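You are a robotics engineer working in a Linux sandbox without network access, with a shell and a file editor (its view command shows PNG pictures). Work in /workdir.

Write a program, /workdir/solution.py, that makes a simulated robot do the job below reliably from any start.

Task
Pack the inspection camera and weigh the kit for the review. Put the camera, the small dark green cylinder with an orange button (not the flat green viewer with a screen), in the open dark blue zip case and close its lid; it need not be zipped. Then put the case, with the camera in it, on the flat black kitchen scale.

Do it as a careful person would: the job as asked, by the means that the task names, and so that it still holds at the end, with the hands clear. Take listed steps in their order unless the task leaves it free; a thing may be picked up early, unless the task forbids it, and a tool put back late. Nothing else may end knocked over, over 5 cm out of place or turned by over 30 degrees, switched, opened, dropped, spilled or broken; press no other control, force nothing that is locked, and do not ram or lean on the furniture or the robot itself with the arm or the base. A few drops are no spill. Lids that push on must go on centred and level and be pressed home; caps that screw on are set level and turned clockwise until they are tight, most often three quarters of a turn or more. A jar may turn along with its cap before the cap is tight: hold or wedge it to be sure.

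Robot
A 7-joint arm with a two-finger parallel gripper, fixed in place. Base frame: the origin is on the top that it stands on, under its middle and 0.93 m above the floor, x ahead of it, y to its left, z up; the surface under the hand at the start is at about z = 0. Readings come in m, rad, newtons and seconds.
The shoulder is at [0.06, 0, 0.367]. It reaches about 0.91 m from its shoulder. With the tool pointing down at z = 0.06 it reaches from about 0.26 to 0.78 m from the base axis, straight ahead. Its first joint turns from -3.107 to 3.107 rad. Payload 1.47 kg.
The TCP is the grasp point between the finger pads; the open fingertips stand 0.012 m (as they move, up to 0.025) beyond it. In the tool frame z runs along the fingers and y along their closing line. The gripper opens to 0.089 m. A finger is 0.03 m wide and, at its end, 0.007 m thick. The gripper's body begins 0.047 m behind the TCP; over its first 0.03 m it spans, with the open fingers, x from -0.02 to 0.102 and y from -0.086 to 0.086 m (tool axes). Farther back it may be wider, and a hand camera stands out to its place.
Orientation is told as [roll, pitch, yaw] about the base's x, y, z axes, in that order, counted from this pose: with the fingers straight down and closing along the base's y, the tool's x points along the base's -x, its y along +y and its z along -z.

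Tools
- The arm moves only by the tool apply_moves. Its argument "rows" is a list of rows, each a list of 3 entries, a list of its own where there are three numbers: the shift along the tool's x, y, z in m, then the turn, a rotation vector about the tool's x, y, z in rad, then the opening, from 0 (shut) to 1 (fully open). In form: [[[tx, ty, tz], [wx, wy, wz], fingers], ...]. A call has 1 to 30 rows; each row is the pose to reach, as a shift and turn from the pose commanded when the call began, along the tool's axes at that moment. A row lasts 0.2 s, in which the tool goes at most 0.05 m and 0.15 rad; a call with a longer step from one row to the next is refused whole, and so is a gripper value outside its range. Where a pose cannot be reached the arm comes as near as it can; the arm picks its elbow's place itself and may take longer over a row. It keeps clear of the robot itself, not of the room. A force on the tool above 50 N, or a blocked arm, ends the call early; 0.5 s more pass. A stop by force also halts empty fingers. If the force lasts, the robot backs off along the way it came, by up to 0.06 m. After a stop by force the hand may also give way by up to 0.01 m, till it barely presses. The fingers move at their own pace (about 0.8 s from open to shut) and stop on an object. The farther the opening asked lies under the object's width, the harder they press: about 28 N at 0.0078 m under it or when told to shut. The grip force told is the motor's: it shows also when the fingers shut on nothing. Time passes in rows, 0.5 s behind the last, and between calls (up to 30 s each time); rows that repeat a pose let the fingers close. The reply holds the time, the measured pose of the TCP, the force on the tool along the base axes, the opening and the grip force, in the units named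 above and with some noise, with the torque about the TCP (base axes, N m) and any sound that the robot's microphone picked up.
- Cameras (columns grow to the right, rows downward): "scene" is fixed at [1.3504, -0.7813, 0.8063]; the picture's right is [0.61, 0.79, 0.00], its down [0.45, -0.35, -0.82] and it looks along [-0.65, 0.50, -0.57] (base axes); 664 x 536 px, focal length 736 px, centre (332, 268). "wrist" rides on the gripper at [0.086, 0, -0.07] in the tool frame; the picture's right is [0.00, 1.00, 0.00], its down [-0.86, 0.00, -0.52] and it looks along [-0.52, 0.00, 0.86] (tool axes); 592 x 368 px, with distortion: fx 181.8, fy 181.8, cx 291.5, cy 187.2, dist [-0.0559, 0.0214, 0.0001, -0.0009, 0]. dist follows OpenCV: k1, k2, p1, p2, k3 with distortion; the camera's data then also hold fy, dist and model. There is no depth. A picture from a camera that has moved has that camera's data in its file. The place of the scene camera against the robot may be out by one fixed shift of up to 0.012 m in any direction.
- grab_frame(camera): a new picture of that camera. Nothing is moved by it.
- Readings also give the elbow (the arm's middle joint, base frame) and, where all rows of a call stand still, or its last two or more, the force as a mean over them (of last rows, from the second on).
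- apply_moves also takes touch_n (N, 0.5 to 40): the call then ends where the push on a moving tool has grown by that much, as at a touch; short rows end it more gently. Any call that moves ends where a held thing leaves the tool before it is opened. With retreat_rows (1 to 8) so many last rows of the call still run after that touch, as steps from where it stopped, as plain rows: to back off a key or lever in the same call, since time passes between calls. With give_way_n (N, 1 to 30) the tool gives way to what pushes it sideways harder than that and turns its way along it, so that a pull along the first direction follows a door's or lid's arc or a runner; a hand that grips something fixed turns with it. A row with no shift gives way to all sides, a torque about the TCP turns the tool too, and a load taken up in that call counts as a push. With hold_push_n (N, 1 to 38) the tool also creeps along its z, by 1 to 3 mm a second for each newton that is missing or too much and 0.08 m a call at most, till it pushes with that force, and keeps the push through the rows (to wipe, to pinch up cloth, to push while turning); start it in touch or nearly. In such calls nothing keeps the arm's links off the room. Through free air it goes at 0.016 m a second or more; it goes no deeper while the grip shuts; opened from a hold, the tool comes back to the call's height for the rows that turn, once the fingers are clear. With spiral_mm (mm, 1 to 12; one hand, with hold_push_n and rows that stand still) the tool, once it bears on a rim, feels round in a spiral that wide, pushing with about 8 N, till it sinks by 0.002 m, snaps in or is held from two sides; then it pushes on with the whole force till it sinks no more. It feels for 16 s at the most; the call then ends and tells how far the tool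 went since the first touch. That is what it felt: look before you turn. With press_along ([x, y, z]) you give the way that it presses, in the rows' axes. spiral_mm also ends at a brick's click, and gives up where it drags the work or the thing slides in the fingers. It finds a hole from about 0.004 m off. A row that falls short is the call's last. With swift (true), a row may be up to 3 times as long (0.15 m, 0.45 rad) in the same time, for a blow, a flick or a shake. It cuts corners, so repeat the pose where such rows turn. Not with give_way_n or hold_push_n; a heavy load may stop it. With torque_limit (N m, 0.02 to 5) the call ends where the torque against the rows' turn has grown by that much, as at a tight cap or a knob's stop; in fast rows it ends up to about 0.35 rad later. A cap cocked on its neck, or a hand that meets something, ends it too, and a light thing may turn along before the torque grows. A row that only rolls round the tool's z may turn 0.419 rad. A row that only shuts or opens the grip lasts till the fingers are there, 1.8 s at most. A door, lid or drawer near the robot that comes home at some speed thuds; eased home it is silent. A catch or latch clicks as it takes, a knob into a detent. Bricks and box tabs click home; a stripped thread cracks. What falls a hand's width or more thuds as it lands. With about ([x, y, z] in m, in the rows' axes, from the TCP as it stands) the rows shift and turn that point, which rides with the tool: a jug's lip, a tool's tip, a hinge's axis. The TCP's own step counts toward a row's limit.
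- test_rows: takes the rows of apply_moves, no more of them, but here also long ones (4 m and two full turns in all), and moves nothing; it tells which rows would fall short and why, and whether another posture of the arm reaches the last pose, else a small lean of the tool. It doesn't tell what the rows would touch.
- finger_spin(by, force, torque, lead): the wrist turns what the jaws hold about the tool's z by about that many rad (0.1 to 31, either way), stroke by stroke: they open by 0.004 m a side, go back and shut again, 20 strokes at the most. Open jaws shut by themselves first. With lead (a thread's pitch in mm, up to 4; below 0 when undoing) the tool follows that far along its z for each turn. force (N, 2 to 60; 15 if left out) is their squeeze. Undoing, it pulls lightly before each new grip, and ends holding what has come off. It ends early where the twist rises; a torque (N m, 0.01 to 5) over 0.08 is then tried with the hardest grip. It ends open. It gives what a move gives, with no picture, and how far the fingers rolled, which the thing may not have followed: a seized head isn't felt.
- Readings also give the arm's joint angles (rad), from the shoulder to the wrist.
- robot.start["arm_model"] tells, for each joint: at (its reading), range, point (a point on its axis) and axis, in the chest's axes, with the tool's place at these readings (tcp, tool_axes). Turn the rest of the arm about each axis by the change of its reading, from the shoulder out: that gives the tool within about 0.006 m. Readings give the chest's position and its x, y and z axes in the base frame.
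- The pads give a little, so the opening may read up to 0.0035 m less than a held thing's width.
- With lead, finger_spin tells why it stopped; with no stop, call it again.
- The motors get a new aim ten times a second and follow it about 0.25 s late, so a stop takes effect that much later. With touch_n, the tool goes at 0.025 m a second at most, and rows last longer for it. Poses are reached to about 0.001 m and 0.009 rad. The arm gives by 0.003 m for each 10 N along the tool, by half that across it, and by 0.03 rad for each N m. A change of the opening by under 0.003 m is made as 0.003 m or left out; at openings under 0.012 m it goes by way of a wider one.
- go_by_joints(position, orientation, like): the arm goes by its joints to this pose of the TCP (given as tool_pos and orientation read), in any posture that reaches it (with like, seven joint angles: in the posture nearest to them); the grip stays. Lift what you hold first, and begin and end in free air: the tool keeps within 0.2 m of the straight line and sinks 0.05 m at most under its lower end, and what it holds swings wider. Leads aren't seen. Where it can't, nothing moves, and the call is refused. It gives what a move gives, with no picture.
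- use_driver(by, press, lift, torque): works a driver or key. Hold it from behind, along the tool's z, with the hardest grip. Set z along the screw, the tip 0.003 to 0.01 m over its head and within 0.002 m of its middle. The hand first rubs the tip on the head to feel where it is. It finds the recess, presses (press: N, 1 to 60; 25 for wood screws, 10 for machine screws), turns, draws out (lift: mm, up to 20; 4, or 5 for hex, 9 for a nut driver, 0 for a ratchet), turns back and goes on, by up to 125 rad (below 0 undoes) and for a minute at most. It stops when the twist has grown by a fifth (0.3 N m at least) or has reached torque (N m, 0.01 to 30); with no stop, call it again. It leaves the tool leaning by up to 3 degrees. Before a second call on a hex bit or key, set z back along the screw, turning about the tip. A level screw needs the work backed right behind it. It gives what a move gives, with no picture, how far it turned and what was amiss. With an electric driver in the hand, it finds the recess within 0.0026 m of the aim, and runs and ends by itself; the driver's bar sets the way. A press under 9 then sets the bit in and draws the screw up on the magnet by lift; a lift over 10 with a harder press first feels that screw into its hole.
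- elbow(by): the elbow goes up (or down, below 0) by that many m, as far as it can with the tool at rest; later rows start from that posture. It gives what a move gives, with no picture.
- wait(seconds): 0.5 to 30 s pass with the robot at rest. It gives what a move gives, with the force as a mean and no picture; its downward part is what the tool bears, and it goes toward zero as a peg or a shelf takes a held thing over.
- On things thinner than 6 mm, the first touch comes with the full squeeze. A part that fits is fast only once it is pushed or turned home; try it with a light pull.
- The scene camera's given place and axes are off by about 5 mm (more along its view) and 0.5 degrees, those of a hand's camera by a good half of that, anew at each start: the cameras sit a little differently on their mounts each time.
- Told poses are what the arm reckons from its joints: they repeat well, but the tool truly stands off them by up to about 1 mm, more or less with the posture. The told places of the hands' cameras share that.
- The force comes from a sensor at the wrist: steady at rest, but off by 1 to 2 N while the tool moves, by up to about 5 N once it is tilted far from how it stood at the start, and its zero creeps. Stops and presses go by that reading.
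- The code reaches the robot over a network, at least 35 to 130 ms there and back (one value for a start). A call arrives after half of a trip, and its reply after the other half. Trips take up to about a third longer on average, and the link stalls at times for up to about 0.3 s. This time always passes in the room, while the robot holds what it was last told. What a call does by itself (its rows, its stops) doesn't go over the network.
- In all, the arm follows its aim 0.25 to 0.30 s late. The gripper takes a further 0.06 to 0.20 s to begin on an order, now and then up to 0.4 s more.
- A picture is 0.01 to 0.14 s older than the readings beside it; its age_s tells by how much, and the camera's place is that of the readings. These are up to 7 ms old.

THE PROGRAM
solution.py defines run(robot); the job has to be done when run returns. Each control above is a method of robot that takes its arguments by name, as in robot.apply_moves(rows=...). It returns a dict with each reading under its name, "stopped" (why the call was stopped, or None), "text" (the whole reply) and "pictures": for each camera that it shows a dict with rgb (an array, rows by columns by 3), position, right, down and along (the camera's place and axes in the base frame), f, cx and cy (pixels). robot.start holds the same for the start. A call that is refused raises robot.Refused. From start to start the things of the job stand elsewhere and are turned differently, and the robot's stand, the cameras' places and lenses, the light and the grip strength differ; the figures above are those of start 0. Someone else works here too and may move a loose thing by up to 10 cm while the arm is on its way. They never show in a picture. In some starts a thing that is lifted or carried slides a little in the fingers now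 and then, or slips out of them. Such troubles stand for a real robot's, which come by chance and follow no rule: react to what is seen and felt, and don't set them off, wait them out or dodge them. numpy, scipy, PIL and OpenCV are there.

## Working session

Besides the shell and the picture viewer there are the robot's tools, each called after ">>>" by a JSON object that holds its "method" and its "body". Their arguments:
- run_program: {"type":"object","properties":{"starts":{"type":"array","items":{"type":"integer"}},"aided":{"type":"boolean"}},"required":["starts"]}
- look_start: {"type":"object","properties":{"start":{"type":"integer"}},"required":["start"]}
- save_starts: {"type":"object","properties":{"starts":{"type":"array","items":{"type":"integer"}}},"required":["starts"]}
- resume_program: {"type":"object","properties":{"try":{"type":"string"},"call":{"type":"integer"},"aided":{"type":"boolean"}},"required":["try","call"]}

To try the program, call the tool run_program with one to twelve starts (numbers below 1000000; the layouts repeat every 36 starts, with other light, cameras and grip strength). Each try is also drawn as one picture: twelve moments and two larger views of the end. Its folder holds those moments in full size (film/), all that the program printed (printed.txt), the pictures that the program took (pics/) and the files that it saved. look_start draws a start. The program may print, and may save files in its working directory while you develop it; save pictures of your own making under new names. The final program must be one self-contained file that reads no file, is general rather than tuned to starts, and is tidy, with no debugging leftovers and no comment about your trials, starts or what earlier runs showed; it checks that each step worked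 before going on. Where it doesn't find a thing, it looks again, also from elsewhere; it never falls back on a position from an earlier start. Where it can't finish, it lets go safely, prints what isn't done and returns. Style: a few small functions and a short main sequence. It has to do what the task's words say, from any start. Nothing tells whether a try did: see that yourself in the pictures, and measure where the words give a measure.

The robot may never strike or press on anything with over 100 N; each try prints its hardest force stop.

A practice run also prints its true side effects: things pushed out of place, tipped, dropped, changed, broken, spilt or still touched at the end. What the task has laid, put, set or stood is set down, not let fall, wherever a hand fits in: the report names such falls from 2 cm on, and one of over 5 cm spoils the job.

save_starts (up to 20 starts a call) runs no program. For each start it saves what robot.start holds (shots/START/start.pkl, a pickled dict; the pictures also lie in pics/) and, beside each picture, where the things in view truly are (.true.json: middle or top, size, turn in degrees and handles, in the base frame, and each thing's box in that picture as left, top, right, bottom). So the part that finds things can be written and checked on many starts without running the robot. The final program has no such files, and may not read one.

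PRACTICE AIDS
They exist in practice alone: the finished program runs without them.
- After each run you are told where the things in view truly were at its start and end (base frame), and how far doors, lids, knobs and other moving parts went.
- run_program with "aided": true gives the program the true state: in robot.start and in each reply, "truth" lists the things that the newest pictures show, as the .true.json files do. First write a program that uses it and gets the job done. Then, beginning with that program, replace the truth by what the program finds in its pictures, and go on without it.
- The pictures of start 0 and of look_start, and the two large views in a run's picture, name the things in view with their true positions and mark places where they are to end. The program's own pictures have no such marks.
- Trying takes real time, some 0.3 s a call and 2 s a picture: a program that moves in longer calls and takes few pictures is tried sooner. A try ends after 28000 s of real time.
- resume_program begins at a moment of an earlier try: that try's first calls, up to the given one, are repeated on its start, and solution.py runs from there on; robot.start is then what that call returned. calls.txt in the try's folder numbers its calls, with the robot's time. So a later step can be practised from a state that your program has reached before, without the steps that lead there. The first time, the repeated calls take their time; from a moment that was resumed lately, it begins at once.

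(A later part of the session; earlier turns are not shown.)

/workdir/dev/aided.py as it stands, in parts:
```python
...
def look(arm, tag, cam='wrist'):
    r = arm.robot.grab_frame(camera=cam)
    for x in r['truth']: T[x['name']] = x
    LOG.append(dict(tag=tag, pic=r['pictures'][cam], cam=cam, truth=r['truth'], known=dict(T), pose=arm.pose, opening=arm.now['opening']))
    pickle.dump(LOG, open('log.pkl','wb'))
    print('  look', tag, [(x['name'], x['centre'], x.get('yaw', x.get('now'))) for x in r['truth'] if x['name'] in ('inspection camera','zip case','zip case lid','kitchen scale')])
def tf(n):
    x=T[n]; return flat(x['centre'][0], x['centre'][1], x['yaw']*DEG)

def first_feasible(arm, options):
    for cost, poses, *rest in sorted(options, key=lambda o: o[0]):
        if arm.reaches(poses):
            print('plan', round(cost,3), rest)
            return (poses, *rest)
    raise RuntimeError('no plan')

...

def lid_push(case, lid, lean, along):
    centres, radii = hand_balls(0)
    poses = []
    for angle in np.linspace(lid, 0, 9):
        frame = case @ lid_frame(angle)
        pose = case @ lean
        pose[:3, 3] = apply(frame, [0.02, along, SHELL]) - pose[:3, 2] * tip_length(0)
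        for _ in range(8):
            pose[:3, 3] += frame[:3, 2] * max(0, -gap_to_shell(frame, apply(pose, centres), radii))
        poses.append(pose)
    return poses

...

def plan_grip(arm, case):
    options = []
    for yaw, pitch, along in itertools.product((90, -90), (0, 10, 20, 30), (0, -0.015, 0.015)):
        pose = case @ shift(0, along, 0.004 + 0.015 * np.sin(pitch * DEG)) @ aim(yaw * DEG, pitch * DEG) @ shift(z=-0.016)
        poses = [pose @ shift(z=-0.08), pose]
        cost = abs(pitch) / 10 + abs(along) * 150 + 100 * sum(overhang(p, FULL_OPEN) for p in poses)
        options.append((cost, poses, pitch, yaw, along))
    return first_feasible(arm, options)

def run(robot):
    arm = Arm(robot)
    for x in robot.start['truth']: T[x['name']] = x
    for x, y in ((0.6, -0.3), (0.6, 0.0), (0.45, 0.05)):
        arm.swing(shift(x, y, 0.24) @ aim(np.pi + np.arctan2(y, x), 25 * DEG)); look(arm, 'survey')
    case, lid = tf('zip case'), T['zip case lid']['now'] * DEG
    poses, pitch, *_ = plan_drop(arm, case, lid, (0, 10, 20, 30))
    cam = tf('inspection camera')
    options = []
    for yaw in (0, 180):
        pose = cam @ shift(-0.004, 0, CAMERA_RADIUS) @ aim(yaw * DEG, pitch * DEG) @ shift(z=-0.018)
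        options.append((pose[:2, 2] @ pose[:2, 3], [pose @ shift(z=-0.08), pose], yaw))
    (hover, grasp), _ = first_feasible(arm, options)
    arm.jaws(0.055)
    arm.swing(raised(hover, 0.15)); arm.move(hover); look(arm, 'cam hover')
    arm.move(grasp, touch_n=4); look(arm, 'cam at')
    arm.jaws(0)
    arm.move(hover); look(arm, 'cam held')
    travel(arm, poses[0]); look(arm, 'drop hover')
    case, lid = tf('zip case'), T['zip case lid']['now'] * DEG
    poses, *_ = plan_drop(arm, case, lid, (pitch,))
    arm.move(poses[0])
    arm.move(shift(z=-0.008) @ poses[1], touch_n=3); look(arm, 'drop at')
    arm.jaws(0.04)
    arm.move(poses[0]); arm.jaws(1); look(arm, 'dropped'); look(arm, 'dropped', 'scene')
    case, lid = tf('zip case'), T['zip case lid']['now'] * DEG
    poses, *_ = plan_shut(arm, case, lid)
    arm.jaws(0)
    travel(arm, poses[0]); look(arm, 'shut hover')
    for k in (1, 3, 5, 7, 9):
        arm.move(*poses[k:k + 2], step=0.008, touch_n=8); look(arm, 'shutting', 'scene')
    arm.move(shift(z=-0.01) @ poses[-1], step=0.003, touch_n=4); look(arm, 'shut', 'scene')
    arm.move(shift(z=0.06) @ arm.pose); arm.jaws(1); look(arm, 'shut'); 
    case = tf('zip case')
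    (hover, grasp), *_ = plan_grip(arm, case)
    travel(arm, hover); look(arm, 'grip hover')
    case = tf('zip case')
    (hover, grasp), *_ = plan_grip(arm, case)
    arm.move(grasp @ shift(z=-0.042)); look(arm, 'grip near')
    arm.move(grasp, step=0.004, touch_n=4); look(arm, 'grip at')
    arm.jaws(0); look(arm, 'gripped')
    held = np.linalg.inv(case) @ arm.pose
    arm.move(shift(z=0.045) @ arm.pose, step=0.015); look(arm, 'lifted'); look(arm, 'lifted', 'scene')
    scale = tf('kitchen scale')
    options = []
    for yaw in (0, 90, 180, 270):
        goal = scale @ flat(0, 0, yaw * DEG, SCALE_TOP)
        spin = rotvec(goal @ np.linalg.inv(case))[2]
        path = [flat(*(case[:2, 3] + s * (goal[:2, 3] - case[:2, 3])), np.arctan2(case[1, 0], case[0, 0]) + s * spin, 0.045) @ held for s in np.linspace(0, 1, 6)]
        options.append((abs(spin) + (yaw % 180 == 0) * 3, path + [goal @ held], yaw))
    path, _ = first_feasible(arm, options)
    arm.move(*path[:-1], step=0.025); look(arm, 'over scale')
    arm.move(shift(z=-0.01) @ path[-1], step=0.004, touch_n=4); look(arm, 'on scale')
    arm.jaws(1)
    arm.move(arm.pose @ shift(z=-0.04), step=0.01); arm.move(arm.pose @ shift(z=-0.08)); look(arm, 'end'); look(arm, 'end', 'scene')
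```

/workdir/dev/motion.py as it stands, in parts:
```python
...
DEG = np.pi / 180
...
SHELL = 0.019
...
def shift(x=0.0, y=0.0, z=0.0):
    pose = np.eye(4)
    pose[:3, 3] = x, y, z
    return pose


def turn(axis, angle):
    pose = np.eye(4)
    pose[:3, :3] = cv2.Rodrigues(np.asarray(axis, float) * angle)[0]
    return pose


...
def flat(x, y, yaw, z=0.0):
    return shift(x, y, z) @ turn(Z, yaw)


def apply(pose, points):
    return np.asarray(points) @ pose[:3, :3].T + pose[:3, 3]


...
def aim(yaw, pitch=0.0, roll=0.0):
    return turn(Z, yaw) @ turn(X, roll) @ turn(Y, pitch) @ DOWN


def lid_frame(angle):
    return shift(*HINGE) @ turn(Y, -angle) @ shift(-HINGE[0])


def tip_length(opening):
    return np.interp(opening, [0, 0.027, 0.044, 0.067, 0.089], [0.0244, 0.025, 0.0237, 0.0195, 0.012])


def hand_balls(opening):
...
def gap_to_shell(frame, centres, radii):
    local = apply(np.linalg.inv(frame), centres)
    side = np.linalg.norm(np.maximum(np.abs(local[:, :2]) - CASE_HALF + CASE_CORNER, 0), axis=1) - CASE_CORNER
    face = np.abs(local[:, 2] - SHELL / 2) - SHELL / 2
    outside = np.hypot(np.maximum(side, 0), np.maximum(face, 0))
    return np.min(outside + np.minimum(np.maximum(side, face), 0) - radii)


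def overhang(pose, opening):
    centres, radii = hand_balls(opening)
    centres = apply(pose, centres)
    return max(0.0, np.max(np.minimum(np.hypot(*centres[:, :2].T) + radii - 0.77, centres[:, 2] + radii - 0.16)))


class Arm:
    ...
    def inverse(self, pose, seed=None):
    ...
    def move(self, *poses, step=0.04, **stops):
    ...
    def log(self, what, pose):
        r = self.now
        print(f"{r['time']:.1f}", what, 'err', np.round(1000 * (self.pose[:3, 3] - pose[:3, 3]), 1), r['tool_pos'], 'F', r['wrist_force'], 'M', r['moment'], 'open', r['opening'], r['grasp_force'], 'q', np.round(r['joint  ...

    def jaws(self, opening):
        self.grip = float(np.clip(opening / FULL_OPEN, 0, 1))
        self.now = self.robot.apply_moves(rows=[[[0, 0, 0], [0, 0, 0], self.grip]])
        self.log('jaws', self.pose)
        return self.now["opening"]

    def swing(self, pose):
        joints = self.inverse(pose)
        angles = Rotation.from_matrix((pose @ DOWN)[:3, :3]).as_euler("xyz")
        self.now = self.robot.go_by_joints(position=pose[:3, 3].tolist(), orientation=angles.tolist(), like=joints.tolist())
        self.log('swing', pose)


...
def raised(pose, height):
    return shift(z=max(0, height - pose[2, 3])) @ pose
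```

```bash
cd /workdir; cat > dev/pr.sh <<'E'
#!/bin/bash
sed -e "s/the force on the tool changed by as much as was asked.*got/TOUCH/; s/inspection camera/cam/g; s/zip case lid/lid/g; s/zip case/case/g; s/, ('kitchen scale.*//; s/ q \[[^]]*\]//; s/[][(),']//g" $1/printed.txt
E
chmod +x dev/pr.sh; dev/pr.sh runs/004_start6 | head -75
cat > dev/sheet.py <<'E'
import pickle,sys,cv2,numpy as np
L=pickle.load(open(sys.argv[1]+'/log.pkl','rb'))
sel=[l for l in L if l['cam']==(sys.argv[2] if len(sys.argv)>2 else 'wrist')]
if len(sys.argv)>3: sel=[sel[int(k)] for k in sys.argv[3].split(',')]
ims=[]
for k,l in enumerate(sel):
    im=l['pic']['rgb'][...,::-1].copy(); cv2.putText(im,f"{k} {l['tag']}",(5,20),0,0.6,(0,255,255),2); ims.append(im)
while len(ims)%3: ims.append(ims[0]*0)
cv2.imwrite('dev/a.png',np.vstack([np.hstack(ims[i:i+3]) for i in range(0,len(ims),3)]))
print([l['tag'] for l in sel])
E
python3 dev/sheet.py runs/004_start6 wrist 0,1,2,3,5,6,8,11,12,13,16,18
```

```text
3.6 swing err 0.2 0.1 0.4 0.6002 -0.2999 0.2404 F 0.3 0.0 -0.4 M -0.01 0.02 0.0 open 0.0888 0.1  
  look survey cam 0.36 0.093 0.013 -37.0 case 0.669 -0.029 0.01 -140.0 lid 0.725 0.019 0.052 115.0
5.1 swing err -0.6  1.  -0.2 0.5994 0.001 0.2398 F 0.2 0.2 -0.6 M -0.02 0.0 -0.01 open 0.0888 0.1  
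  look survey cam 0.36 0.093 0.013 -37.0 case 0.669 -0.029 0.01 -140.0 lid 0.725 0.019 0.052 115.0
6.5 swing err 0.3 0.3 0.1 0.4503 0.0503 0.2401 F 0.3 -0.3 -0.5 M 0.06 0.01 0.03 open 0.0888 0.2  
  look survey cam 0.36 0.093 0.013 -37.0 case 0.669 -0.029 0.01 -140.0 lid 0.725 0.019 0.052 115.0
plan 0.0 0 90 0 0 np.float640.013
plan -0.0 180
7.8 jaws err 0. 0. 0. 0.45 0.0505 0.2402 F 0.2 -0.3 -0.3 M 0.04 0.01 0.02 open 0.0549 0.1  
9.7 swing err -0.5  0.1 -0.2 0.3563 0.0955 0.1498 F 0.0 0.1 0.4 M -0.01 0.0 -0.01 open 0.0549 0.1  
10.5 move err  0.4 -0.2  0.5 0.3572 0.0952 0.1115 F -0.1 -0.1 0.1 M 0.02 -0.01 0.0 open 0.0549 0.1  
  look cam hover cam 0.36 0.093 0.013 -37.0 case 0.669 -0.029 0.01 -140.0 lid 0.725 0.019 0.052 115.0
14.4 move err  0.2 -0.3 -0.1 0.357 0.0951 0.0309 F 0.1 -0.1 0.1 M 0.01 0.02 0.0 open 0.0549 0.0  
  look cam at cam 0.36 0.093 0.013 -37.0 case 0.669 -0.029 0.01 -140.0 lid 0.725 0.019 0.052 115.0
15.9 jaws err 0. 0. 0. 0.3569 0.0951 0.0307 F 0.0 -0.1 0.0 M 0.02 0.01 0.0 open 0.026 28.1  
17.1 move err -0.8  0.3  0.1 0.356 0.0957 0.1111 F 0.1 0.0 -0.4 M 0.01 0.0 0.0 open 0.026 28.3  
  look cam held cam 0.359 0.094 0.093 64.0 case 0.669 -0.029 0.01 -140.0 lid 0.725 0.019 0.052 115.0
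18.4 move err 0.7 0.  0.  0.3567 0.0957 0.2 F 0.0 0.1 -0.5 M -0.01 0.01 -0.01 open 0.026 28.0  
22.9 swing err -0.2 -0.2 -0.5 0.6191 -0.0289 0.1995 F 0.0 0.0 -0.3 M 0.0 0.0 0.0 open 0.026 27.8  
24.1 move err -0.3 -0.1 -0.2 0.6664 -0.031 0.1158 F -0.2 0.1 -0.6 M -0.01 -0.01 0.0 open 0.026 27.5  
  look drop hover cam 0.664 -0.027 0.098 -128.0 case 0.669 -0.029 0.01 -140.0 lid 0.725 0.019 0.052 115.0
plan 0.0 0 90 0 0 np.float640.013
24.9 move err -0.   0.   0.3 0.6667 -0.0309 0.1163 F 0.0 0.1 -0.4 M -0.02 0.01 0.0 open 0.026 27.8  
29.3 move err  0.6 -0.1  5.7 0.6673 -0.031 0.0337 F 0.2 0.0 0.3 M -0.01 -0.04 0.01 open 0.026 27.2 stopped in row 3: TOUCH 
  look drop at cam 0.665 -0.027 0.016 -131.0 case 0.669 -0.029 0.01 -140.0 lid 0.725 0.019 0.052 115.0
30.5 jaws err 0. 0. 0. 0.6673 -0.031 0.0336 F -0.1 -0.1 -0.1 M 0.01 -0.01 0.0 open 0.04 0.1  
31.9 move err  0.1 -0.4  0.7 0.6668 -0.0313 0.1167 F -0.2 0.0 -0.1 M 0.0 -0.02 0.0 open 0.04 0.2  
33.4 jaws err 0. 0. 0. 0.6666 -0.0309 0.1162 F -0.1 -0.1 0.0 M 0.01 -0.01 -0.01 open 0.0888 0.0  
  look dropped cam 0.665 -0.026 0.016 54.0 case 0.669 -0.029 0.01 -140.0 lid 0.725 0.019 0.052 115.0
  look dropped cam 0.665 -0.026 0.016 54.0 case 0.669 -0.029 0.01 -140.0 lid 0.725 0.019 0.052 115.0
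plan 5.725 45 270 0 -0.035
35.3 jaws err 0. 0. 0. 0.6666 -0.0309 0.1161 F 0.0 0.0 0.1 M 0.0 0.0 -0.01 open 0.0 20.0  
36.7 move err -0.2 -0.5  0.5 0.6191 -0.0292 0.2005 F 0.1 -0.1 0.2 M 0.01 0.02 0.0 open 0.0 19.9  
42.5 swing err -0.2  0.1 -0.2 0.6145 0.0811 0.1998 F 0.4 -0.1 -0.5 M -0.03 0.02 -0.03 open 0.0 19.5  
44.2 move err -0.3 -0.9 -0.6 0.738 0.0964 0.12 F 0.4 0.0 -0.6 M -0.05 0.01 -0.03 open 0.0 20.3  
  look shut hover cam 0.665 -0.026 0.016 54.0 case 0.669 -0.029 0.01 -140.0 lid 0.725 0.019 0.052 115.0
47.5 move err 0.5 0.5 0.2 0.7273 0.0882 0.0708 F 0.4 0.1 -0.6 M -0.06 0.01 -0.04 open 0.0 20.5  
  look shutting cam 0.665 -0.026 0.016 54.0 case 0.669 -0.029 0.01 -140.0 lid 0.725 0.019 0.052 115.0
50.5 move err -0.4  0.1  0.2 0.6893 0.0567 0.102 F 0.5 0.2 -0.5 M -0.05 -0.01 -0.01 open 0.0 20.1  
  look shutting cam 0.664 -0.027 0.016 -150.0 case 0.668 -0.029 0.01 -139.0 lid 0.709 0.007 0.063 88.5
52.8 move err  0.1  0.4 -0.3 0.6608 0.0326 0.1051 F 0.7 0.3 -0.5 M -0.04 0.02 -0.04 open 0.0 19.8  
  look shutting cam 0.661 -0.028 0.016 -147.0 case 0.665 -0.031 0.01 -137.0 lid 0.691 -0.007 0.064 62.0
54.9 move err  0.1 -0.3  0.7 0.6368 0.0118 0.0936 F 0.3 0.0 -0.5 M -0.04 0.01 -0.03 open 0.0 20.0  
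  look shutting cam 0.661 -0.029 0.016 121.0 case 0.665 -0.031 0.01 -137.0 lid 0.675 -0.022 0.054 31.3
57.0 move err 0.7 0.7 1.4 0.6208 -0.0011 0.0668 F 0.8 0.8 1.7 M -0.03 -0.03 0.0 open 0.0 22.0  heard: thud
  look shutting cam 0.661 -0.029 0.016 -142.0 case 0.665 -0.031 0.01 -137.0 lid 0.665 -0.031 0.033 -0.0
58.2 move err  0.4  0.6 11.4 0.6205 -0.0012 0.0668 F 0.3 0.2 1.1 M -0.05 -0.02 -0.01 open 0.0 22.3 stopped in row 2: TOUCH 
  look shut cam 0.661 -0.029 0.016 -141.0 case 0.665 -0.031 0.01 -137.0 lid 0.665 -0.031 0.033 -0.0
59.4 move err -0.3  0.   0.2 0.6202 -0.0012 0.127 F 0.2 -0.1 -0.5 M -0.03 -0.01 -0.01 open 0.0 20.1  
61.0 jaws err 0. 0. 0. 0.6202 -0.0009 0.1267 F 0.2 0.0 -0.6 M -0.05 -0.01 -0.02 open 0.0888 0.1  
  look shut case 0.665 -0.031 0.01 -137.0 lid 0.665 -0.031 0.033 0.0
plan 0.0 0 90 0
62.3 move err -0.8 -0.8  0.3 0.6192 -0.0017 0.2003 F 0.4 0.0 -0.2 M -0.04 0.03 -0.04 open 0.0888 0.1  
68.1 swing err -0.   0.3  0.1 0.6193 -0.0286 0.2001 F 0.0 -0.1 -0.2 M 0.02 0.0 -0.01 open 0.0888 0.1  
69.7 move err -0.3  0.5 -0.2 0.6647 -0.0305 0.0998 F 0.1 -0.2 0.0 M 0.04 0.0 0.0 open 0.0888 0.1  
  look grip hover case 0.665 -0.031 0.01 -137.0 lid 0.665 -0.031 0.033 0.0
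plan 0.0 0 90 0
70.7 move err -0.5 -0.6 -0.5 0.6645 -0.0316 0.0615 F -0.2 0.1 -0.4 M -0.01 -0.02 -0.01 open 0.0888 0.1  
  look grip near case 0.665 -0.031 0.01 -137.0 lid 0.665 -0.031 0.033 0.0
73.6 move err 0.7 0.3 0.  0.6657 -0.0307 0.02 F 0.1 0.1 -0.2 M -0.01 0.01 0.0 open 0.0888 0.1  
  look grip at case 0.665 -0.031 0.01 -137.0 lid 0.665 -0.031 0.033 0.0
75.5 jaws err 0. 0. 0. 0.666 -0.031 0.0207 F 0.1 -0.1 0.1 M -0.03 0.05 0.01 open 0.0832 28.1  
  look gripped case 0.666 -0.03 0.01 -137.0 lid 0.666 -0.03 0.034 0.0
77.0 move err -0.6  0.5 -0.5 0.6654 -0.0305 0.0652 F 0.1 -0.1 -1.3 M 0.01 0.02 -0.01 open 0.0832 27.7  
  look lifted case 0.666 -0.03 0.054 -137.0 lid 0.666 -0.03 0.078 0.0
  look lifted case 0.666 -0.03 0.054 -137.0 lid 0.666 -0.03 0.078 0.0
plan 0.07 90
81.2 move err  0.8 -0.4  0.7 0.6498 -0.3435 0.0664 F 0.1 -0.1 -1.1 M 0.01 0.01 -0.01 open 0.0832 27.5  
  look over scale case 0.651 -0.342 0.055 -141.0 lid 0.65 -0.343 0.079 -0.0
83.7 move err 0.5 0.2 9.9 0.6495 -0.3429 0.0386 F -0.3 0.3 0.1 M 0.0 0.04 0.0 open 0.0832 27.4 stopped in row 9: TOUCH 
  look on scale case 0.65 -0.342 0.028 -141.0 lid 0.65 -0.342 0.052 -0.0
84.8 jaws err 0. 0. 0. 0.6495 -0.3429 0.0386 F -0.1 0.0 -0.2 M 0.0 -0.01 -0.01 open 0.0888 0.0  
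86.2 move err -0.1  0.2 -0.6 0.6492 -0.3427 0.078 F 0.0 0.1 -0.4 M 0.0 0.01 -0.01 open 0.0888 0.1  
87.2 move err -0.2  0.7 -1.  0.6486 -0.342 0.157 F -0.1 0.0 -1.4 M 0.01 -0.01 -0.02 open 0.0888 0.0  
  look end case 0.65 -0.342 0.028 -141.0 lid 0.65 -0.342 0.051 0.0
['survey', 'survey', 'survey', 'cam hover', 'cam held', 'drop hover', 'dropped', 'grip hover', 'grip near', 'grip at', 'over scale', 'end']
```

View /workdir/dev/a.png

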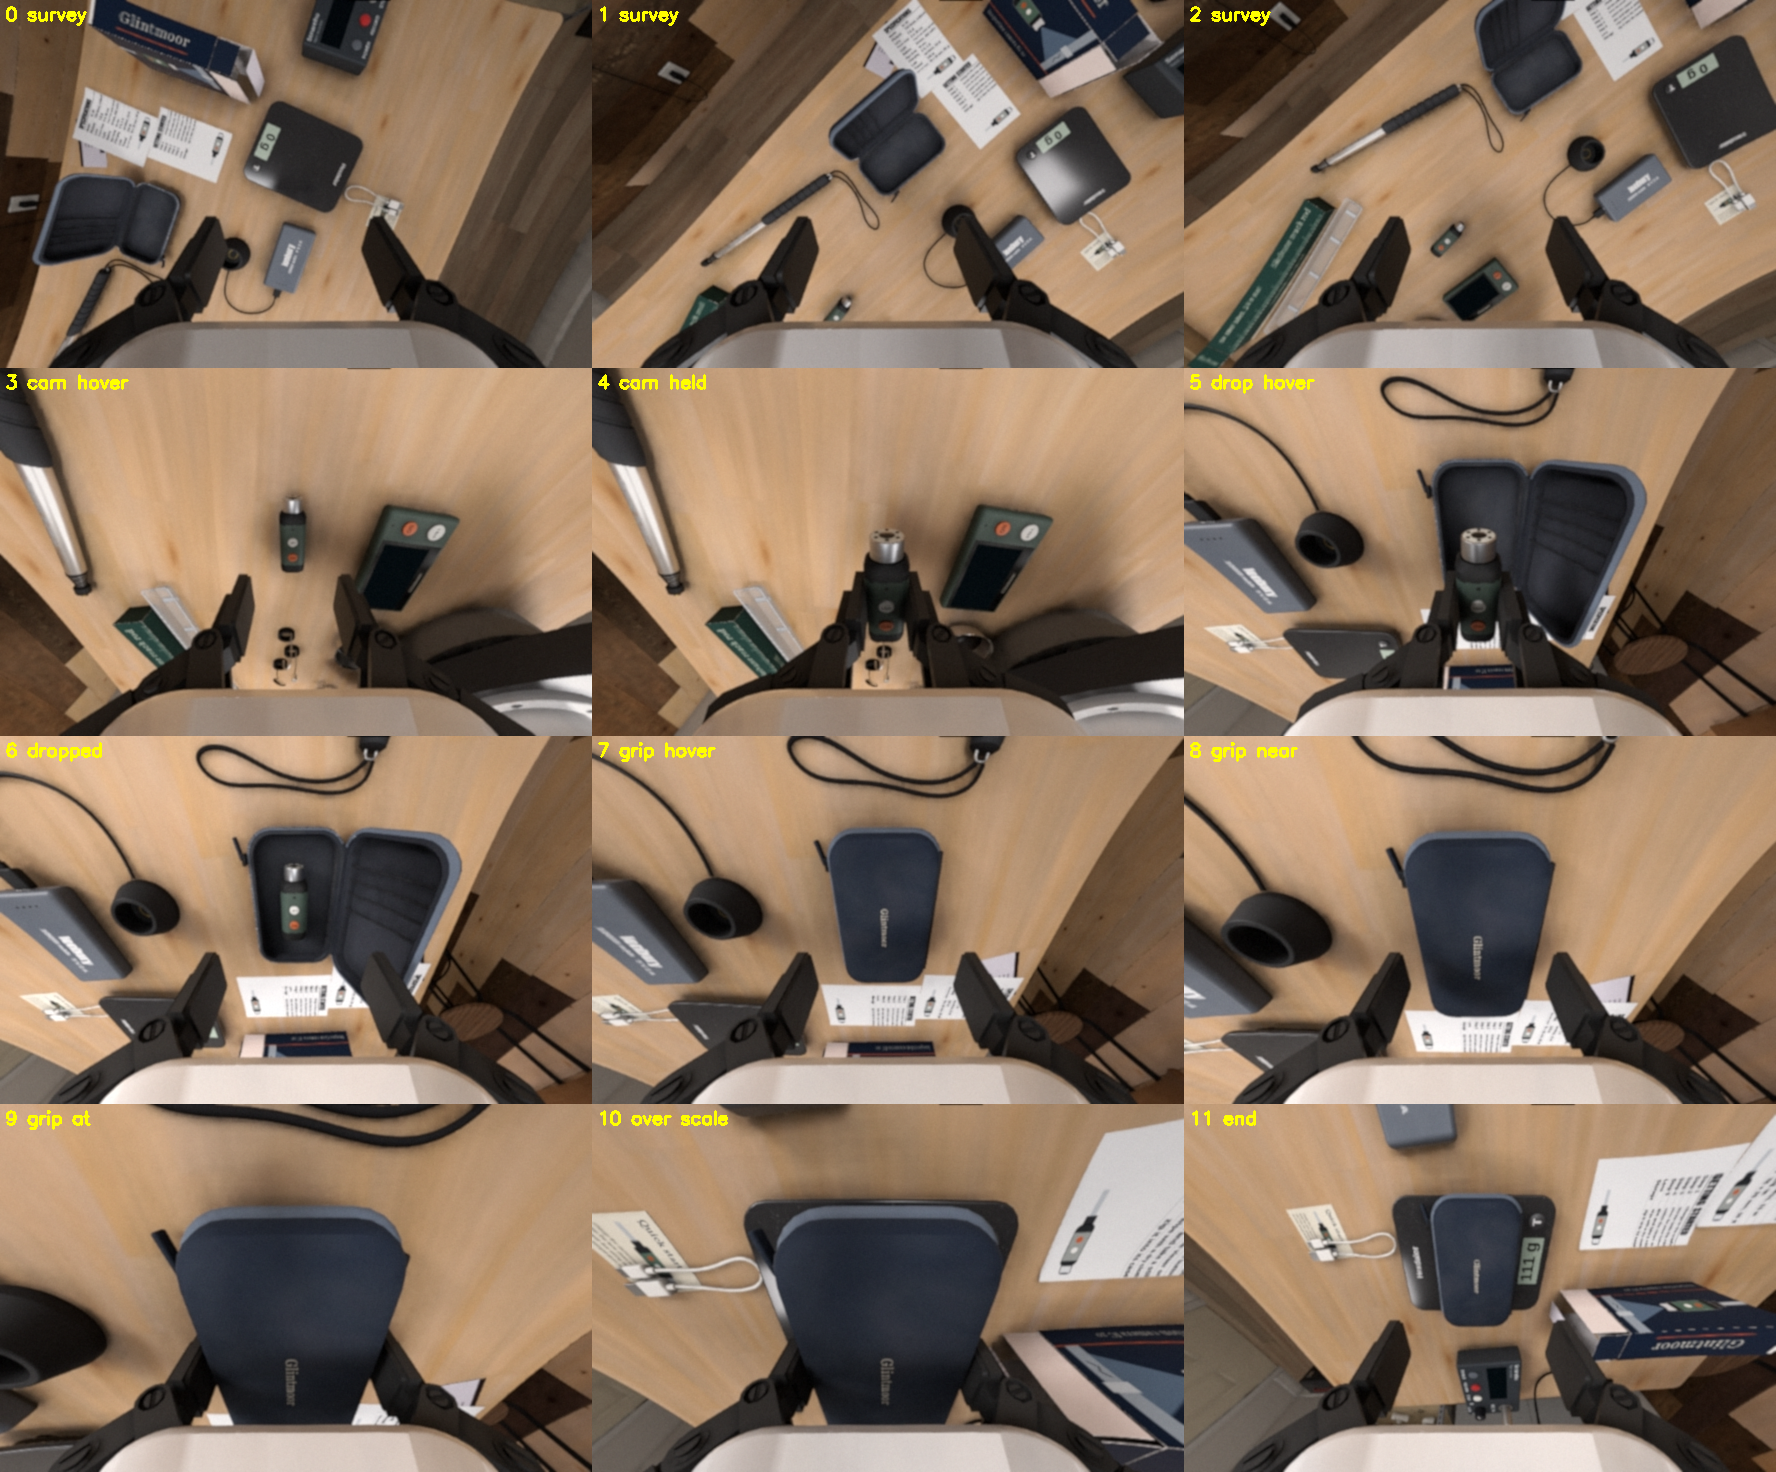

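```bash
cd /workdir; python3 - <<'E'
s=open('dev/aided.py').read()
a=s.index('def lid_push'); b=s.index('def plan_grip')
s=s[:a]+'''def lid_contact(case, angle, lean, along):
    centres, radii = hand_balls(0)
    frame, pose = case @ lid_frame(angle), case @ lean
    pose[:3, 3] = apply(frame, [np.interp(angle / DEG, [0, 60, 115], [0.008, 0.018, 0.026]), along, SHELL]) - pose[:3, 2] * tip_length(0)
    for _ in range(8):
        pose[:3, 3] += frame[:3, 2] * max(0, -gap_to_shell(frame, apply(pose, centres), radii))
    return pose

def plan_shut(arm, case, lid):
    options = []
    centres, radii = hand_balls(0)
    near = -np.sign(case[:2, 1] @ case[:2, 3])
    for forward, sideways, spin, along in itertools.product((0, 15, 30), (0, 20, 40, 55), range(0, 360, 45), (0, 0.04)):
        lean = turn(Y, forward * DEG) @ turn(X, -near * sideways * DEG) @ aim(spin * DEG)
        arc = [lid_contact(case, a, lean, near * along) for a in np.linspace(lid, 0, 9)]
        behind = shift(*(-0.015 * case[:3, 0])) @ arc[0]
        poses = [shift(z=0.055) @ behind, behind] + arc
        low = min(apply(arc[-1], centres[:5])[:, 2] - radii[:5])
        cost = forward / 8 + sideways / 12 + along * 25 + 100 * max(overhang(p, 0) for p in poses) + 100 * max(0, 0.1 - low) + (spin % 180 != 0) * 0.2
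        options.append((cost, poses, forward, sideways, spin, along, round(low, 3), round(max(overhang(p, 0) for p in poses), 3)))
    return first_feasible(arm, options)

'''+s[b:]
s=s.replace("""    for k in (1, 3, 5, 7, 9):
        arm.move(*poses[k:k + 2], step=0.008, touch_n=8); look(arm, 'shutting', 'scene')
    arm.move(shift(z=-0.01) @ poses[-1], step=0.003, touch_n=4); look(arm, 'shut', 'scene')""",
"""    arm.move(*poses[1:6], step=0.008, touch_n=8); look(arm, 'shutting', 'scene')
    arm.move(*poses[6:-1], step=0.008, touch_n=8)
    arm.move(poses[-1], shift(z=-0.01) @ poses[-1], step=0.0015, touch_n=4)""")
s=s.replace("for x, y in ((0.6, -0.3), (0.6, 0.0), (0.45, 0.05)):","look(arm, 'start', 'scene')\n    for x, y in ((0.36, 0.05), (0.6, -0.33), (0.62, -0.02)):")
s=s.replace("; look(arm, 'cam at')","").replace("; look(arm, 'drop at')","").replace("; look(arm, 'gripped')","").replace("look(arm, 'lifted'); look(arm, 'lifted', 'scene')","look(arm, 'lifted')").replace("; look(arm, 'on scale')","")
s=s.replace("    arm.jaws(0.055)\n    arm.swing(raised(hover, 0.15)); arm.move(hover); look(arm, 'cam hover')\n","""    arm.jaws(0.055)
    arm.swing(raised(hover, 0.15)); arm.move(hover); look(arm, 'cam hover')
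    moved = shift(*(tf('inspection camera')[:3, 3] - cam[:3, 3])); hover, grasp = moved @ hover, moved @ grasp
    arm.move(hover)
""")
s=s.replace("print('plan', round(cost,3), rest)","print('plan', round(cost,3), np.array(rest).tolist())")
open('dev/aided.py','w').write(s)
E
cat dev/motion.py dev/aided.py > solution.py
python3 - <<'E'
import sys,pickle; sys.path.insert(0,'/workdir')
from solution import *
class R: pass
r=R(); r.start=pickle.load(open('/workdir/shots/3/start.pkl','rb'))
a=Arm(r)
import time
for c in ((0.77,-0.068,-40),(0.734,-0.033,-40),(0.669,-0.029,-140),(0.705,-0.064,-137),(0.672,-0.121,53),(0.728,-0.043,137),(0.747,0.114,-142)):
    case=flat(c[0],c[1],c[2]*DEG); print(c); t=time.time()
    p=plan_shut(a,case,115*DEG); print(a.inverse(p[0][1]).round(2), p[0][1][:3,3].round(3),time.time()-t)
    ce,ra=hand_balls(0)
    mic=np.array([0.822,0.118,0.264])+np.linspace(0,1,20)[:,None]*np.array([0.015,0.108,0.106])
    print('  mic gap (layout C)',min((np.linalg.norm(apply(x,ce)[:,None]-mic,axis=2)-ra[:,None]-np.linspace(0.015,0.037,20)).min() for x in p[0]).round(3))
E
```

```text
(0.77, -0.068, -40)
plan 4.475 [0.0, 20.0, 315.0, 0.04, 0.14, 0.016]
[-0.13  0.67  0.04  1.91  0.64  0.45 -2.32] [ 0.644 -0.025  0.088] 0.6181356906890869
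  mic gap (layout C) 0.162
(0.734, -0.033, -40)
plan 1.2 [0.0, 0.0, 90.0, 0.04, 0.123, 0.0]
[0.02 0.64 0.   1.87 0.   0.63 2.29] [0.618 0.012 0.092] 0.6029410362243652
  mic gap (layout C) 0.133
(0.669, -0.029, -140)
plan 3.031 [0.0, 0.0, 90.0, 0.04, 0.123, 0.018]
[ 0.11  1.03 -0.    1.16  0.    0.95 -2.15] [0.733 0.077 0.092] 0.5938100814819336
  mic gap (layout C) 0.036
(0.705, -0.064, -137)
plan 5.804 [0.0, 20.0, 90.0, 0.04, 0.089, 0.019]
[ 0.15  0.97 -0.02  1.34 -0.43  0.67 -1.86] [0.757 0.05  0.092] 0.6198387145996094
  mic gap (layout C) 0.039
(0.672, -0.121, 53)
plan 0.0 [0.0, 0.0, 0.0, 0.0, 0.123, 0.0]
[-0.39  0.71  0.    1.76  0.    0.67  1.83] [ 0.597 -0.22   0.089] 0.6109373569488525
  mic gap (layout C) 0.205
(0.728, -0.043, 137)
plan 9.567 [0.0, 40.0, 0.0, 0.0, 0.102, 0.062]
[-0.35  1.27  0.05  0.89  0.82  0.85 -0.11] [ 0.809 -0.14   0.083] 0.6009395122528076
  mic gap (layout C) 0.211
(0.747, 0.114, -142)
plan 13.9 [30.0, 20.0, 45.0, 0.04, 0.121, 0.073]
[ 0.33  1.28 -0.04  1.   -0.46  0.29 -0.63] [0.827 0.238 0.072] 0.7561054229736328
  mic gap (layout C) 0.057
```

>>> {"method": "run_program", "body": {"starts": [0,21,33,17], "aided": true}}

```text
start 0: the program crashed; ended at 0 s after 1 calls; force stops 0; side effects: none; picture: runs/005_start0/film.png
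truly, at the start (base frame, m): inspection camera middle [0.395, 0.058, 0.013], turned -37.0 degrees; zip case middle [0.77, -0.068, 0.01], turned -40.0 degrees; zip case lid middle [0.713, -0.021, 0.052], turned to 115.0 degrees (shut 0.0, open 178.0); kitchen scale middle [0.649, -0.428, 0.009], turned 28.0 degrees; cradle plug middle [0.474, -0.219, 0.011], turned 135.0 degrees; power bank middle [0.527, -0.272, 0.011], turned 135.0 degrees; cradle lead middle [0.483, -0.146, 0.003]; charging cradle middle [0.58, -0.177, 0.014], turned -45.0 degrees; viewer still button middle [0.315, -0.061, 0.019], slid to -0.0 (shut 0.0, open 0.002); viewer power button middle [0.335, -0.041, 0.019], slid to -0.0 (shut 0.0, open 0.002); white charging lead middle [0.565, -0.456, 0.015]; quick start card middle [0.516, -0.474, 0.0], turned -45.0 degrees; small white plug middle [0.517, -0.486, 0.004], turned -5.0 degrees; camera viewer middle [0.29, -0.014, 0.009], turned -50.0 degrees; lid pocket cord middle [0.687, -0.059, 0.054]; big white plug middle [0.53, -0.495, 0.004], turned -45.0 degrees
truly, at the end (base frame, m): inspection camera middle [0.395, 0.058, 0.013], turned -37.0 degrees; zip case middle [0.77, -0.068, 0.01], turned -40.0 degrees; zip case lid middle [0.713, -0.021, 0.052], turned to 115.0 degrees (shut 0.0, open 178.0); kitchen scale middle [0.649, -0.428, 0.009], turned 28.0 degrees; cradle plug middle [0.474, -0.219, 0.011], turned 135.0 degrees; power bank middle [0.527, -0.272, 0.011], turned 135.0 degrees; cradle lead middle [0.483, -0.146, 0.003]; charging cradle middle [0.58, -0.177, 0.014], turned -45.0 degrees; viewer still button middle [0.315, -0.061, 0.019], slid to -0.0 (shut 0.0, open 0.002); viewer power button middle [0.335, -0.041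, 0.019], slid to -0.0 (shut 0.0, open 0.002); white charging lead middle [0.565, -0.456, 0.015]; quick start card middle [0.516, -0.474, 0.0], turned -45.0 degrees; small white plug middle [0.517, -0.486, 0.004], turned -5.0 degrees; camera viewer middle [0.29, -0.014, 0.009], turned -50.0 degrees; lid pocket cord middle [0.687, -0.059, 0.054]; big white plug middle [0.53, -0.495, 0.004], turned -45.0 degrees
truly, parts that move: zip case lid turns from 0 (shut) to 178 (open) degrees: 115 at the start, 115 to 115 on the way, 115 at the end; viewer still button slides from 0 (shut) to 2 (open) mm: -0 at the start, -0 to -0 on the way, -0 at the end; viewer power button slides from 0 (shut) to 2 (open) mm: -0 at the start, -0 to -0 on the way, -0 at the end
  look start [('inspection camera', [0.395, 0.058, 0.013], -37.0), ('zip case', [0.77, -0.068, 0.01], -40.0), ('zip case lid', [0.713, -0.021, 0.052], 115.0), ('kitchen scale', [0.649, -0.428, 0.009], 28.0)]
Traceback (most recent call last):
  File "solution.py", line 251, in run
    arm.swing(shift(x, y, 0.24) @ aim(np.pi + np.arctan2(y, x), 25 * DEG)); look(arm, 'survey')
    ~~~~~~~~~^^^^^^^^^^^^^^^^^^^^^^^^^^^^^^^^^^^^^^^^^^^^^^^^^^^^^^^^^^^^^
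  File "solution.py", line 167, in swing
    self.now = self.robot.go_by_joints(position=pose[:3, 3].tolist(), orientation=angles.tolist(), like=joints.tolist())
                                                                                                        ^^^^^^^^^^^^^
AttributeError: 'NoneType' object has no attribute 'tolist'

start 21: the program crashed; ended at 0 s after 1 calls; force stops 0; side effects: none; picture: runs/005_start21/film.png
truly, at the start (base frame, m): inspection camera middle [0.36, 0.093, 0.013], turned -37.0 degrees; zip case middle [0.728, -0.043, 0.01], turned 137.0 degrees; zip case lid middle [0.781, -0.093, 0.052], turned to 115.0 degrees (shut 0.0, open 178.0); kitchen scale middle [0.649, -0.436, 0.009], turned 128.0 degrees; power bank middle [0.492, -0.237, 0.011], turned 135.0 degrees; cradle plug middle [0.438, -0.183, 0.011], turned 135.0 degrees; charging cradle middle [0.544, -0.141, 0.014], turned -45.0 degrees; cradle lead middle [0.448, -0.11, 0.003]; white charging lead middle [0.529, -0.417, 0.002]; quick start card middle [0.481, -0.438, 0.0], turned -45.0 degrees; small white plug middle [0.481, -0.451, 0.004], turned -153.0 degrees; kitchen scale tare button middle [0.673, -0.355, 0.019], slid to -0.0 (shut 0.0, open 0.002); big white plug middle [0.494, -0.459, 0.004], turned -131.0 degrees; viewer still button middle [0.279, -0.026, 0.019], slid to -0.0 (shut 0.0, open 0.002); viewer power button middle [0.3, -0.006, 0.019], slid to -0.0 (shut 0.0, open 0.002); camera box dust flap middle [0.81, -0.304, 0.092], turned to 88.8 degrees (shut 0.0, open 140.0)
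truly, at the end (base frame, m): inspection camera middle [0.36, 0.093, 0.013], turned -37.0 degrees; zip case middle [0.728, -0.043, 0.01], turned 137.0 degrees; zip case lid middle [0.781, -0.093, 0.052], turned to 115.0 degrees (shut 0.0, open 178.0); kitchen scale middle [0.649, -0.436, 0.009], turned 128.0 degrees; power bank middle [0.492, -0.237, 0.011], turned 135.0 degrees; cradle plug middle [0.438, -0.183, 0.011], turned 135.0 degrees; charging cradle middle [0.544, -0.141, 0.014], turned -45.0 degrees; cradle lead middle [0.448, -0.11, 0.003]; white charging lead middle [0.529, -0.417, 0.002]; quick start card middle [0.481, -0.438, 0.0], turned -45.0 degrees; small white plug middle [0.481, -0.451, 0.004], turned -153.0 degrees; kitchen scale tare button middle [0.673, -0.355, 0.019], slid to -0.0 (shut 0.0, open 0.002); big white plug middle [0.494, -0.459, 0.004], turned -131.0 degrees; viewer still button middle [0.279, -0.026, 0.019], slid to -0.0 (shut 0.0, open 0.002); viewer power button middle [0.3, -0.006, 0.019], slid to -0.0 (shut 0.0, open 0.002); camera box dust flap middle [0.81, -0.304, 0.092], turned to 88.8 degrees (shut 0.0, open 140.0)
truly, parts that move: zip case lid turns from 0 (shut) to 178 (open) degrees: 115 at the start, 115 to 115 on the way, 115 at the end; kitchen scale tare button slides from 0 (shut) to 2 (open) mm: -0 at the start, -0 to -0 on the way, -0 at the end; viewer still button slides from 0 (shut) to 2 (open) mm: -0 at the start, -0 to -0 on the way, -0 at the end; viewer power button slides from 0 (shut) to 2 (open) mm: -0 at the start, -0 to -0 on the way, -0 at the end; camera box dust flap turns from 0 (shut) to 140 (open) degrees: 88.8 at the start, 88.8 to 88.8 on the way, 88.8 at the end
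  look start [('inspection camera', [0.36, 0.093, 0.013], -37.0), ('zip case', [0.728, -0.043, 0.01], 137.0), ('zip case lid', [0.781, -0.093, 0.052], 115.0), ('kitchen scale', [0.649, -0.436, 0.009], 128.0)]
Traceback (most recent call last):
  File "solution.py", line 251, in run
    arm.swing(shift(x, y, 0.24) @ aim(np.pi + np.arctan2(y, x), 25 * DEG)); look(arm, 'survey')
    ~~~~~~~~~^^^^^^^^^^^^^^^^^^^^^^^^^^^^^^^^^^^^^^^^^^^^^^^^^^^^^^^^^^^^^
  File "solution.py", line 167, in swing
    self.now = self.robot.go_by_joints(position=pose[:3, 3].tolist(), orientation=angles.tolist(), like=joints.tolist())
                                                                                                        ^^^^^^^^^^^^^
AttributeError: 'NoneType' object has no attribute 'tolist'

start 33: the program crashed; ended at 0 s after 1 calls; force stops 0; side effects: none; picture: runs/005_start33/film.png
truly, at the start (base frame, m): inspection camera middle [0.325, 0.129, 0.013], turned -37.0 degrees; zip case middle [0.747, 0.114, 0.01], turned -142.0 degrees; zip case lid middle [0.805, 0.158, 0.053], turned to 115.1 degrees (shut 0.0, open 178.0); kitchen scale middle [0.59, -0.372, 0.009], turned -133.0 degrees; telescopic stick middle [0.518, 0.251, 0.01], turned 147.0 degrees; stick first section middle [0.513, 0.259, 0.01], slid to 0.0 (shut 0.0, open 0.218); stick second section middle [0.51, 0.262, 0.01], slid to 0.0 (shut 0.0, open 0.218); stick tip section middle [0.494, 0.286, 0.01], slid to 0.0 (shut 0.0, open 0.218); wrist cord middle [0.554, 0.087, 0.002]; camera light button middle [0.325, 0.129, 0.026], slid to -0.0 (shut 0.0, open 0.002); case zip middle [0.675, 0.127, 0.018], slid to 0.0 (shut 0.104, open 0.0); microphone middle [0.831, 0.179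, 0.324], turned to 0.0 degrees (shut 0.0, open 25.0); lid pocket cord middle [0.773, 0.192, 0.054]; foam windscreen middle [0.837, 0.226, 0.37], turned -63.0 degrees; lid pocket cord middle [0.781, 0.182, 0.054]; lid pocket cord middle [0.789, 0.172, 0.054]
truly, at the end (base frame, m): inspection camera middle [0.325, 0.129, 0.013], turned -37.0 degrees; zip case middle [0.747, 0.114, 0.01], turned -142.0 degrees; zip case lid middle [0.805, 0.158, 0.053], turned to 115.1 degrees (shut 0.0, open 178.0); kitchen scale middle [0.59, -0.372, 0.009], turned -133.0 degrees; telescopic stick middle [0.518, 0.251, 0.01], turned 147.0 degrees; stick first section middle [0.513, 0.259, 0.01], slid to 0.0 (shut 0.0, open 0.218); stick second section middle [0.51, 0.262, 0.01], slid to 0.0 (shut 0.0, open 0.218); stick tip section middle [0.494, 0.286, 0.01], slid to 0.0 (shut 0.0, open 0.218); wrist cord middle [0.554, 0.087, 0.002]; camera light button middle [0.325, 0.129, 0.026], slid to -0.0 (shut 0.0, open 0.002); case zip middle [0.675, 0.127, 0.018], slid to 0.0 (shut 0.104, open 0.0); microphone middle [0.831, 0.179, 0.324], turned to 0.0 degrees (shut 0.0, open 25.0); lid pocket cord middle [0.773, 0.192, 0.054]; foam windscreen middle [0.837, 0.226, 0.37], turned -63.0 degrees; lid pocket cord middle [0.781, 0.182, 0.054]; lid pocket cord middle [0.789, 0.172, 0.054]
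truly, parts that move: zip case lid turns from 0 (shut) to 178 (open) degrees: 115.1 at the start, 115.1 to 115.1 on the way, 115.1 at the end; stick first section slides from 0 (shut) to 218 (open) mm: 0 at the start, 0 to 0 on the way, 0 at the end; stick second section slides from 0 (shut) to 218 (open) mm: 0 at the start, 0 to 0 on the way, 0 at the end; stick tip section slides from 0 (shut) to 218 (open) mm: 0 at the start, 0 to 0 on the way, 0 at the end; camera light button slides from 0 (shut) to 2 (open) mm: -0 at the start, -0 to -0 on the way, -0 at the end; case zip slides from 104 (shut) to 0 (open) mm: 0 at the start, 0 to 0 on the way, 0 at the end; microphone turns from 0 (shut) to 25 (open) degrees: 0 at the start, 0 to 0 on the way, 0 at the end
  look start [('inspection camera', [0.325, 0.129, 0.013], -37.0), ('zip case', [0.747, 0.114, 0.01], -142.0), ('zip case lid', [0.805, 0.158, 0.053], 115.1), ('kitchen scale', [0.59, -0.372, 0.009], -133.0)]
Traceback (most recent call last):
  File "solution.py", line 251, in run
    arm.swing(shift(x, y, 0.24) @ aim(np.pi + np.arctan2(y, x), 25 * DEG)); look(arm, 'survey')
    ~~~~~~~~~^^^^^^^^^^^^^^^^^^^^^^^^^^^^^^^^^^^^^^^^^^^^^^^^^^^^^^^^^^^^^
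  File "solution.py", line 167, in swing
    self.now = self.robot.go_by_joints(position=pose[:3, 3].tolist(), orientation=angles.tolist(), like=joints.tolist())
                                                                                                        ^^^^^^^^^^^^^
AttributeError: 'NoneType' object has no attribute 'tolist'

start 17: the program crashed; ended at 0 s after 1 calls; force stops 0; side effects: none; picture: runs/005_start17/film.png
truly, at the start (base frame, m): inspection camera middle [0.395, 0.058, 0.013], turned -37.0 degrees; zip case middle [0.672, -0.121, 0.01], turned 53.0 degrees; zip case lid middle [0.628, -0.18, 0.052], turned to 114.8 degrees (shut 0.0, open 178.0); kitchen scale middle [0.702, -0.357, 0.009], turned 40.0 degrees; stick tip section middle [0.565, 0.215, 0.01], slid to 0.0 (shut 0.0, open 0.218); telescopic stick middle [0.588, 0.181, 0.01], turned 147.0 degrees; clear packing tray middle [0.297, 0.315, 0.007], turned -28.0 degrees; long carton middle [0.287, 0.381, 0.015], turned 151.0 degrees; camera power button middle [0.382, 0.068, 0.026], slid to -0.0 (shut 0.0, open 0.002); camera light button middle [0.395, 0.058, 0.026], slid to -0.0 (shut 0.0, open 0.002); hook tip middle [0.262, 0.17, 0.03], turned -76.0 degrees; magnet tip middle [0.219, 0.191, 0.027], turned -72.0 degrees; mirror tip middle [0.198, 0.233, 0.022], turned -67.0 degrees; wrist cord middle [0.625, 0.017, 0.002]; viewer power button middle [0.335, -0.041, 0.019], slid to -0.0 (shut 0.0, open 0.002); camera viewer middle [0.29, -0.014, 0.009], turned -50.0 degrees
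truly, at the end (base frame, m): inspection camera middle [0.395, 0.058, 0.013], turned -37.0 degrees; zip case middle [0.672, -0.121, 0.01], turned 53.0 degrees; zip case lid middle [0.628, -0.18, 0.052], turned to 114.8 degrees (shut 0.0, open 178.0); kitchen scale middle [0.702, -0.357, 0.009], turned 40.0 degrees; stick tip section middle [0.565, 0.215, 0.01], slid to 0.0 (shut 0.0, open 0.218); telescopic stick middle [0.588, 0.181, 0.01], turned 147.0 degrees; clear packing tray middle [0.297, 0.315, 0.007], turned -28.0 degrees; long carton middle [0.287, 0.381, 0.015], turned 151.0 degrees; camera power button middle [0.382, 0.068, 0.026], slid to -0.0 (shut 0.0, open 0.002); camera light button middle [0.395, 0.058, 0.026], slid to -0.0 (shut 0.0, open 0.002); hook tip middle [0.262, 0.17, 0.03], turned -76.0 degrees; magnet tip middle [0.219, 0.191, 0.027], turned -72.0 degrees; mirror tip middle [0.198, 0.233, 0.022], turned -67.0 degrees; wrist cord middle [0.625, 0.017, 0.002]; viewer power button middle [0.335, -0.041, 0.019], slid to -0.0 (shut 0.0, open 0.002); camera viewer middle [0.29, -0.014, 0.009], turned -50.0 degrees
truly, parts that move: zip case lid turns from 0 (shut) to 178 (open) degrees: 114.8 at the start, 114.8 to 114.8 on the way, 114.8 at the end; stick tip section slides from 0 (shut) to 218 (open) mm: 0 at the start, 0 to 0 on the way, 0 at the end; camera power button slides from 0 (shut) to 2 (open) mm: -0 at the start, -0 to -0 on the way, -0 at the end; camera light button slides from 0 (shut) to 2 (open) mm: -0 at the start, -0 to -0 on the way, -0 at the end; viewer power button slides from 0 (shut) to 2 (open) mm: -0 at the start, -0 to -0 on the way, -0 at the end
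  look start [('inspection camera', [0.395, 0.058, 0.013], -37.0), ('zip case', [0.672, -0.121, 0.01], 53.0), ('zip case lid', [0.628, -0.18, 0.052], 114.8), ('kitchen scale', [0.702, -0.357, 0.009], 40.0)]
Traceback (most recent call last):
  File "solution.py", line 251, in run
    arm.swing(shift(x, y, 0.24) @ aim(np.pi + np.arctan2(y, x), 25 * DEG)); look(arm, 'survey')
    ~~~~~~~~~^^^^^^^^^^^^^^^^^^^^^^^^^^^^^^^^^^^^^^^^^^^^^^^^^^^^^^^^^^^^^
  File "solution.py", line 167, in swing
    self.now = self.robot.go_by_joints(position=pose[:3, 3].tolist(), orientation=angles.tolist(), like=joints.tolist())
                                                                                                        ^^^^^^^^^^^^^
AttributeError: 'NoneType' object has no attribute 'tolist'
```

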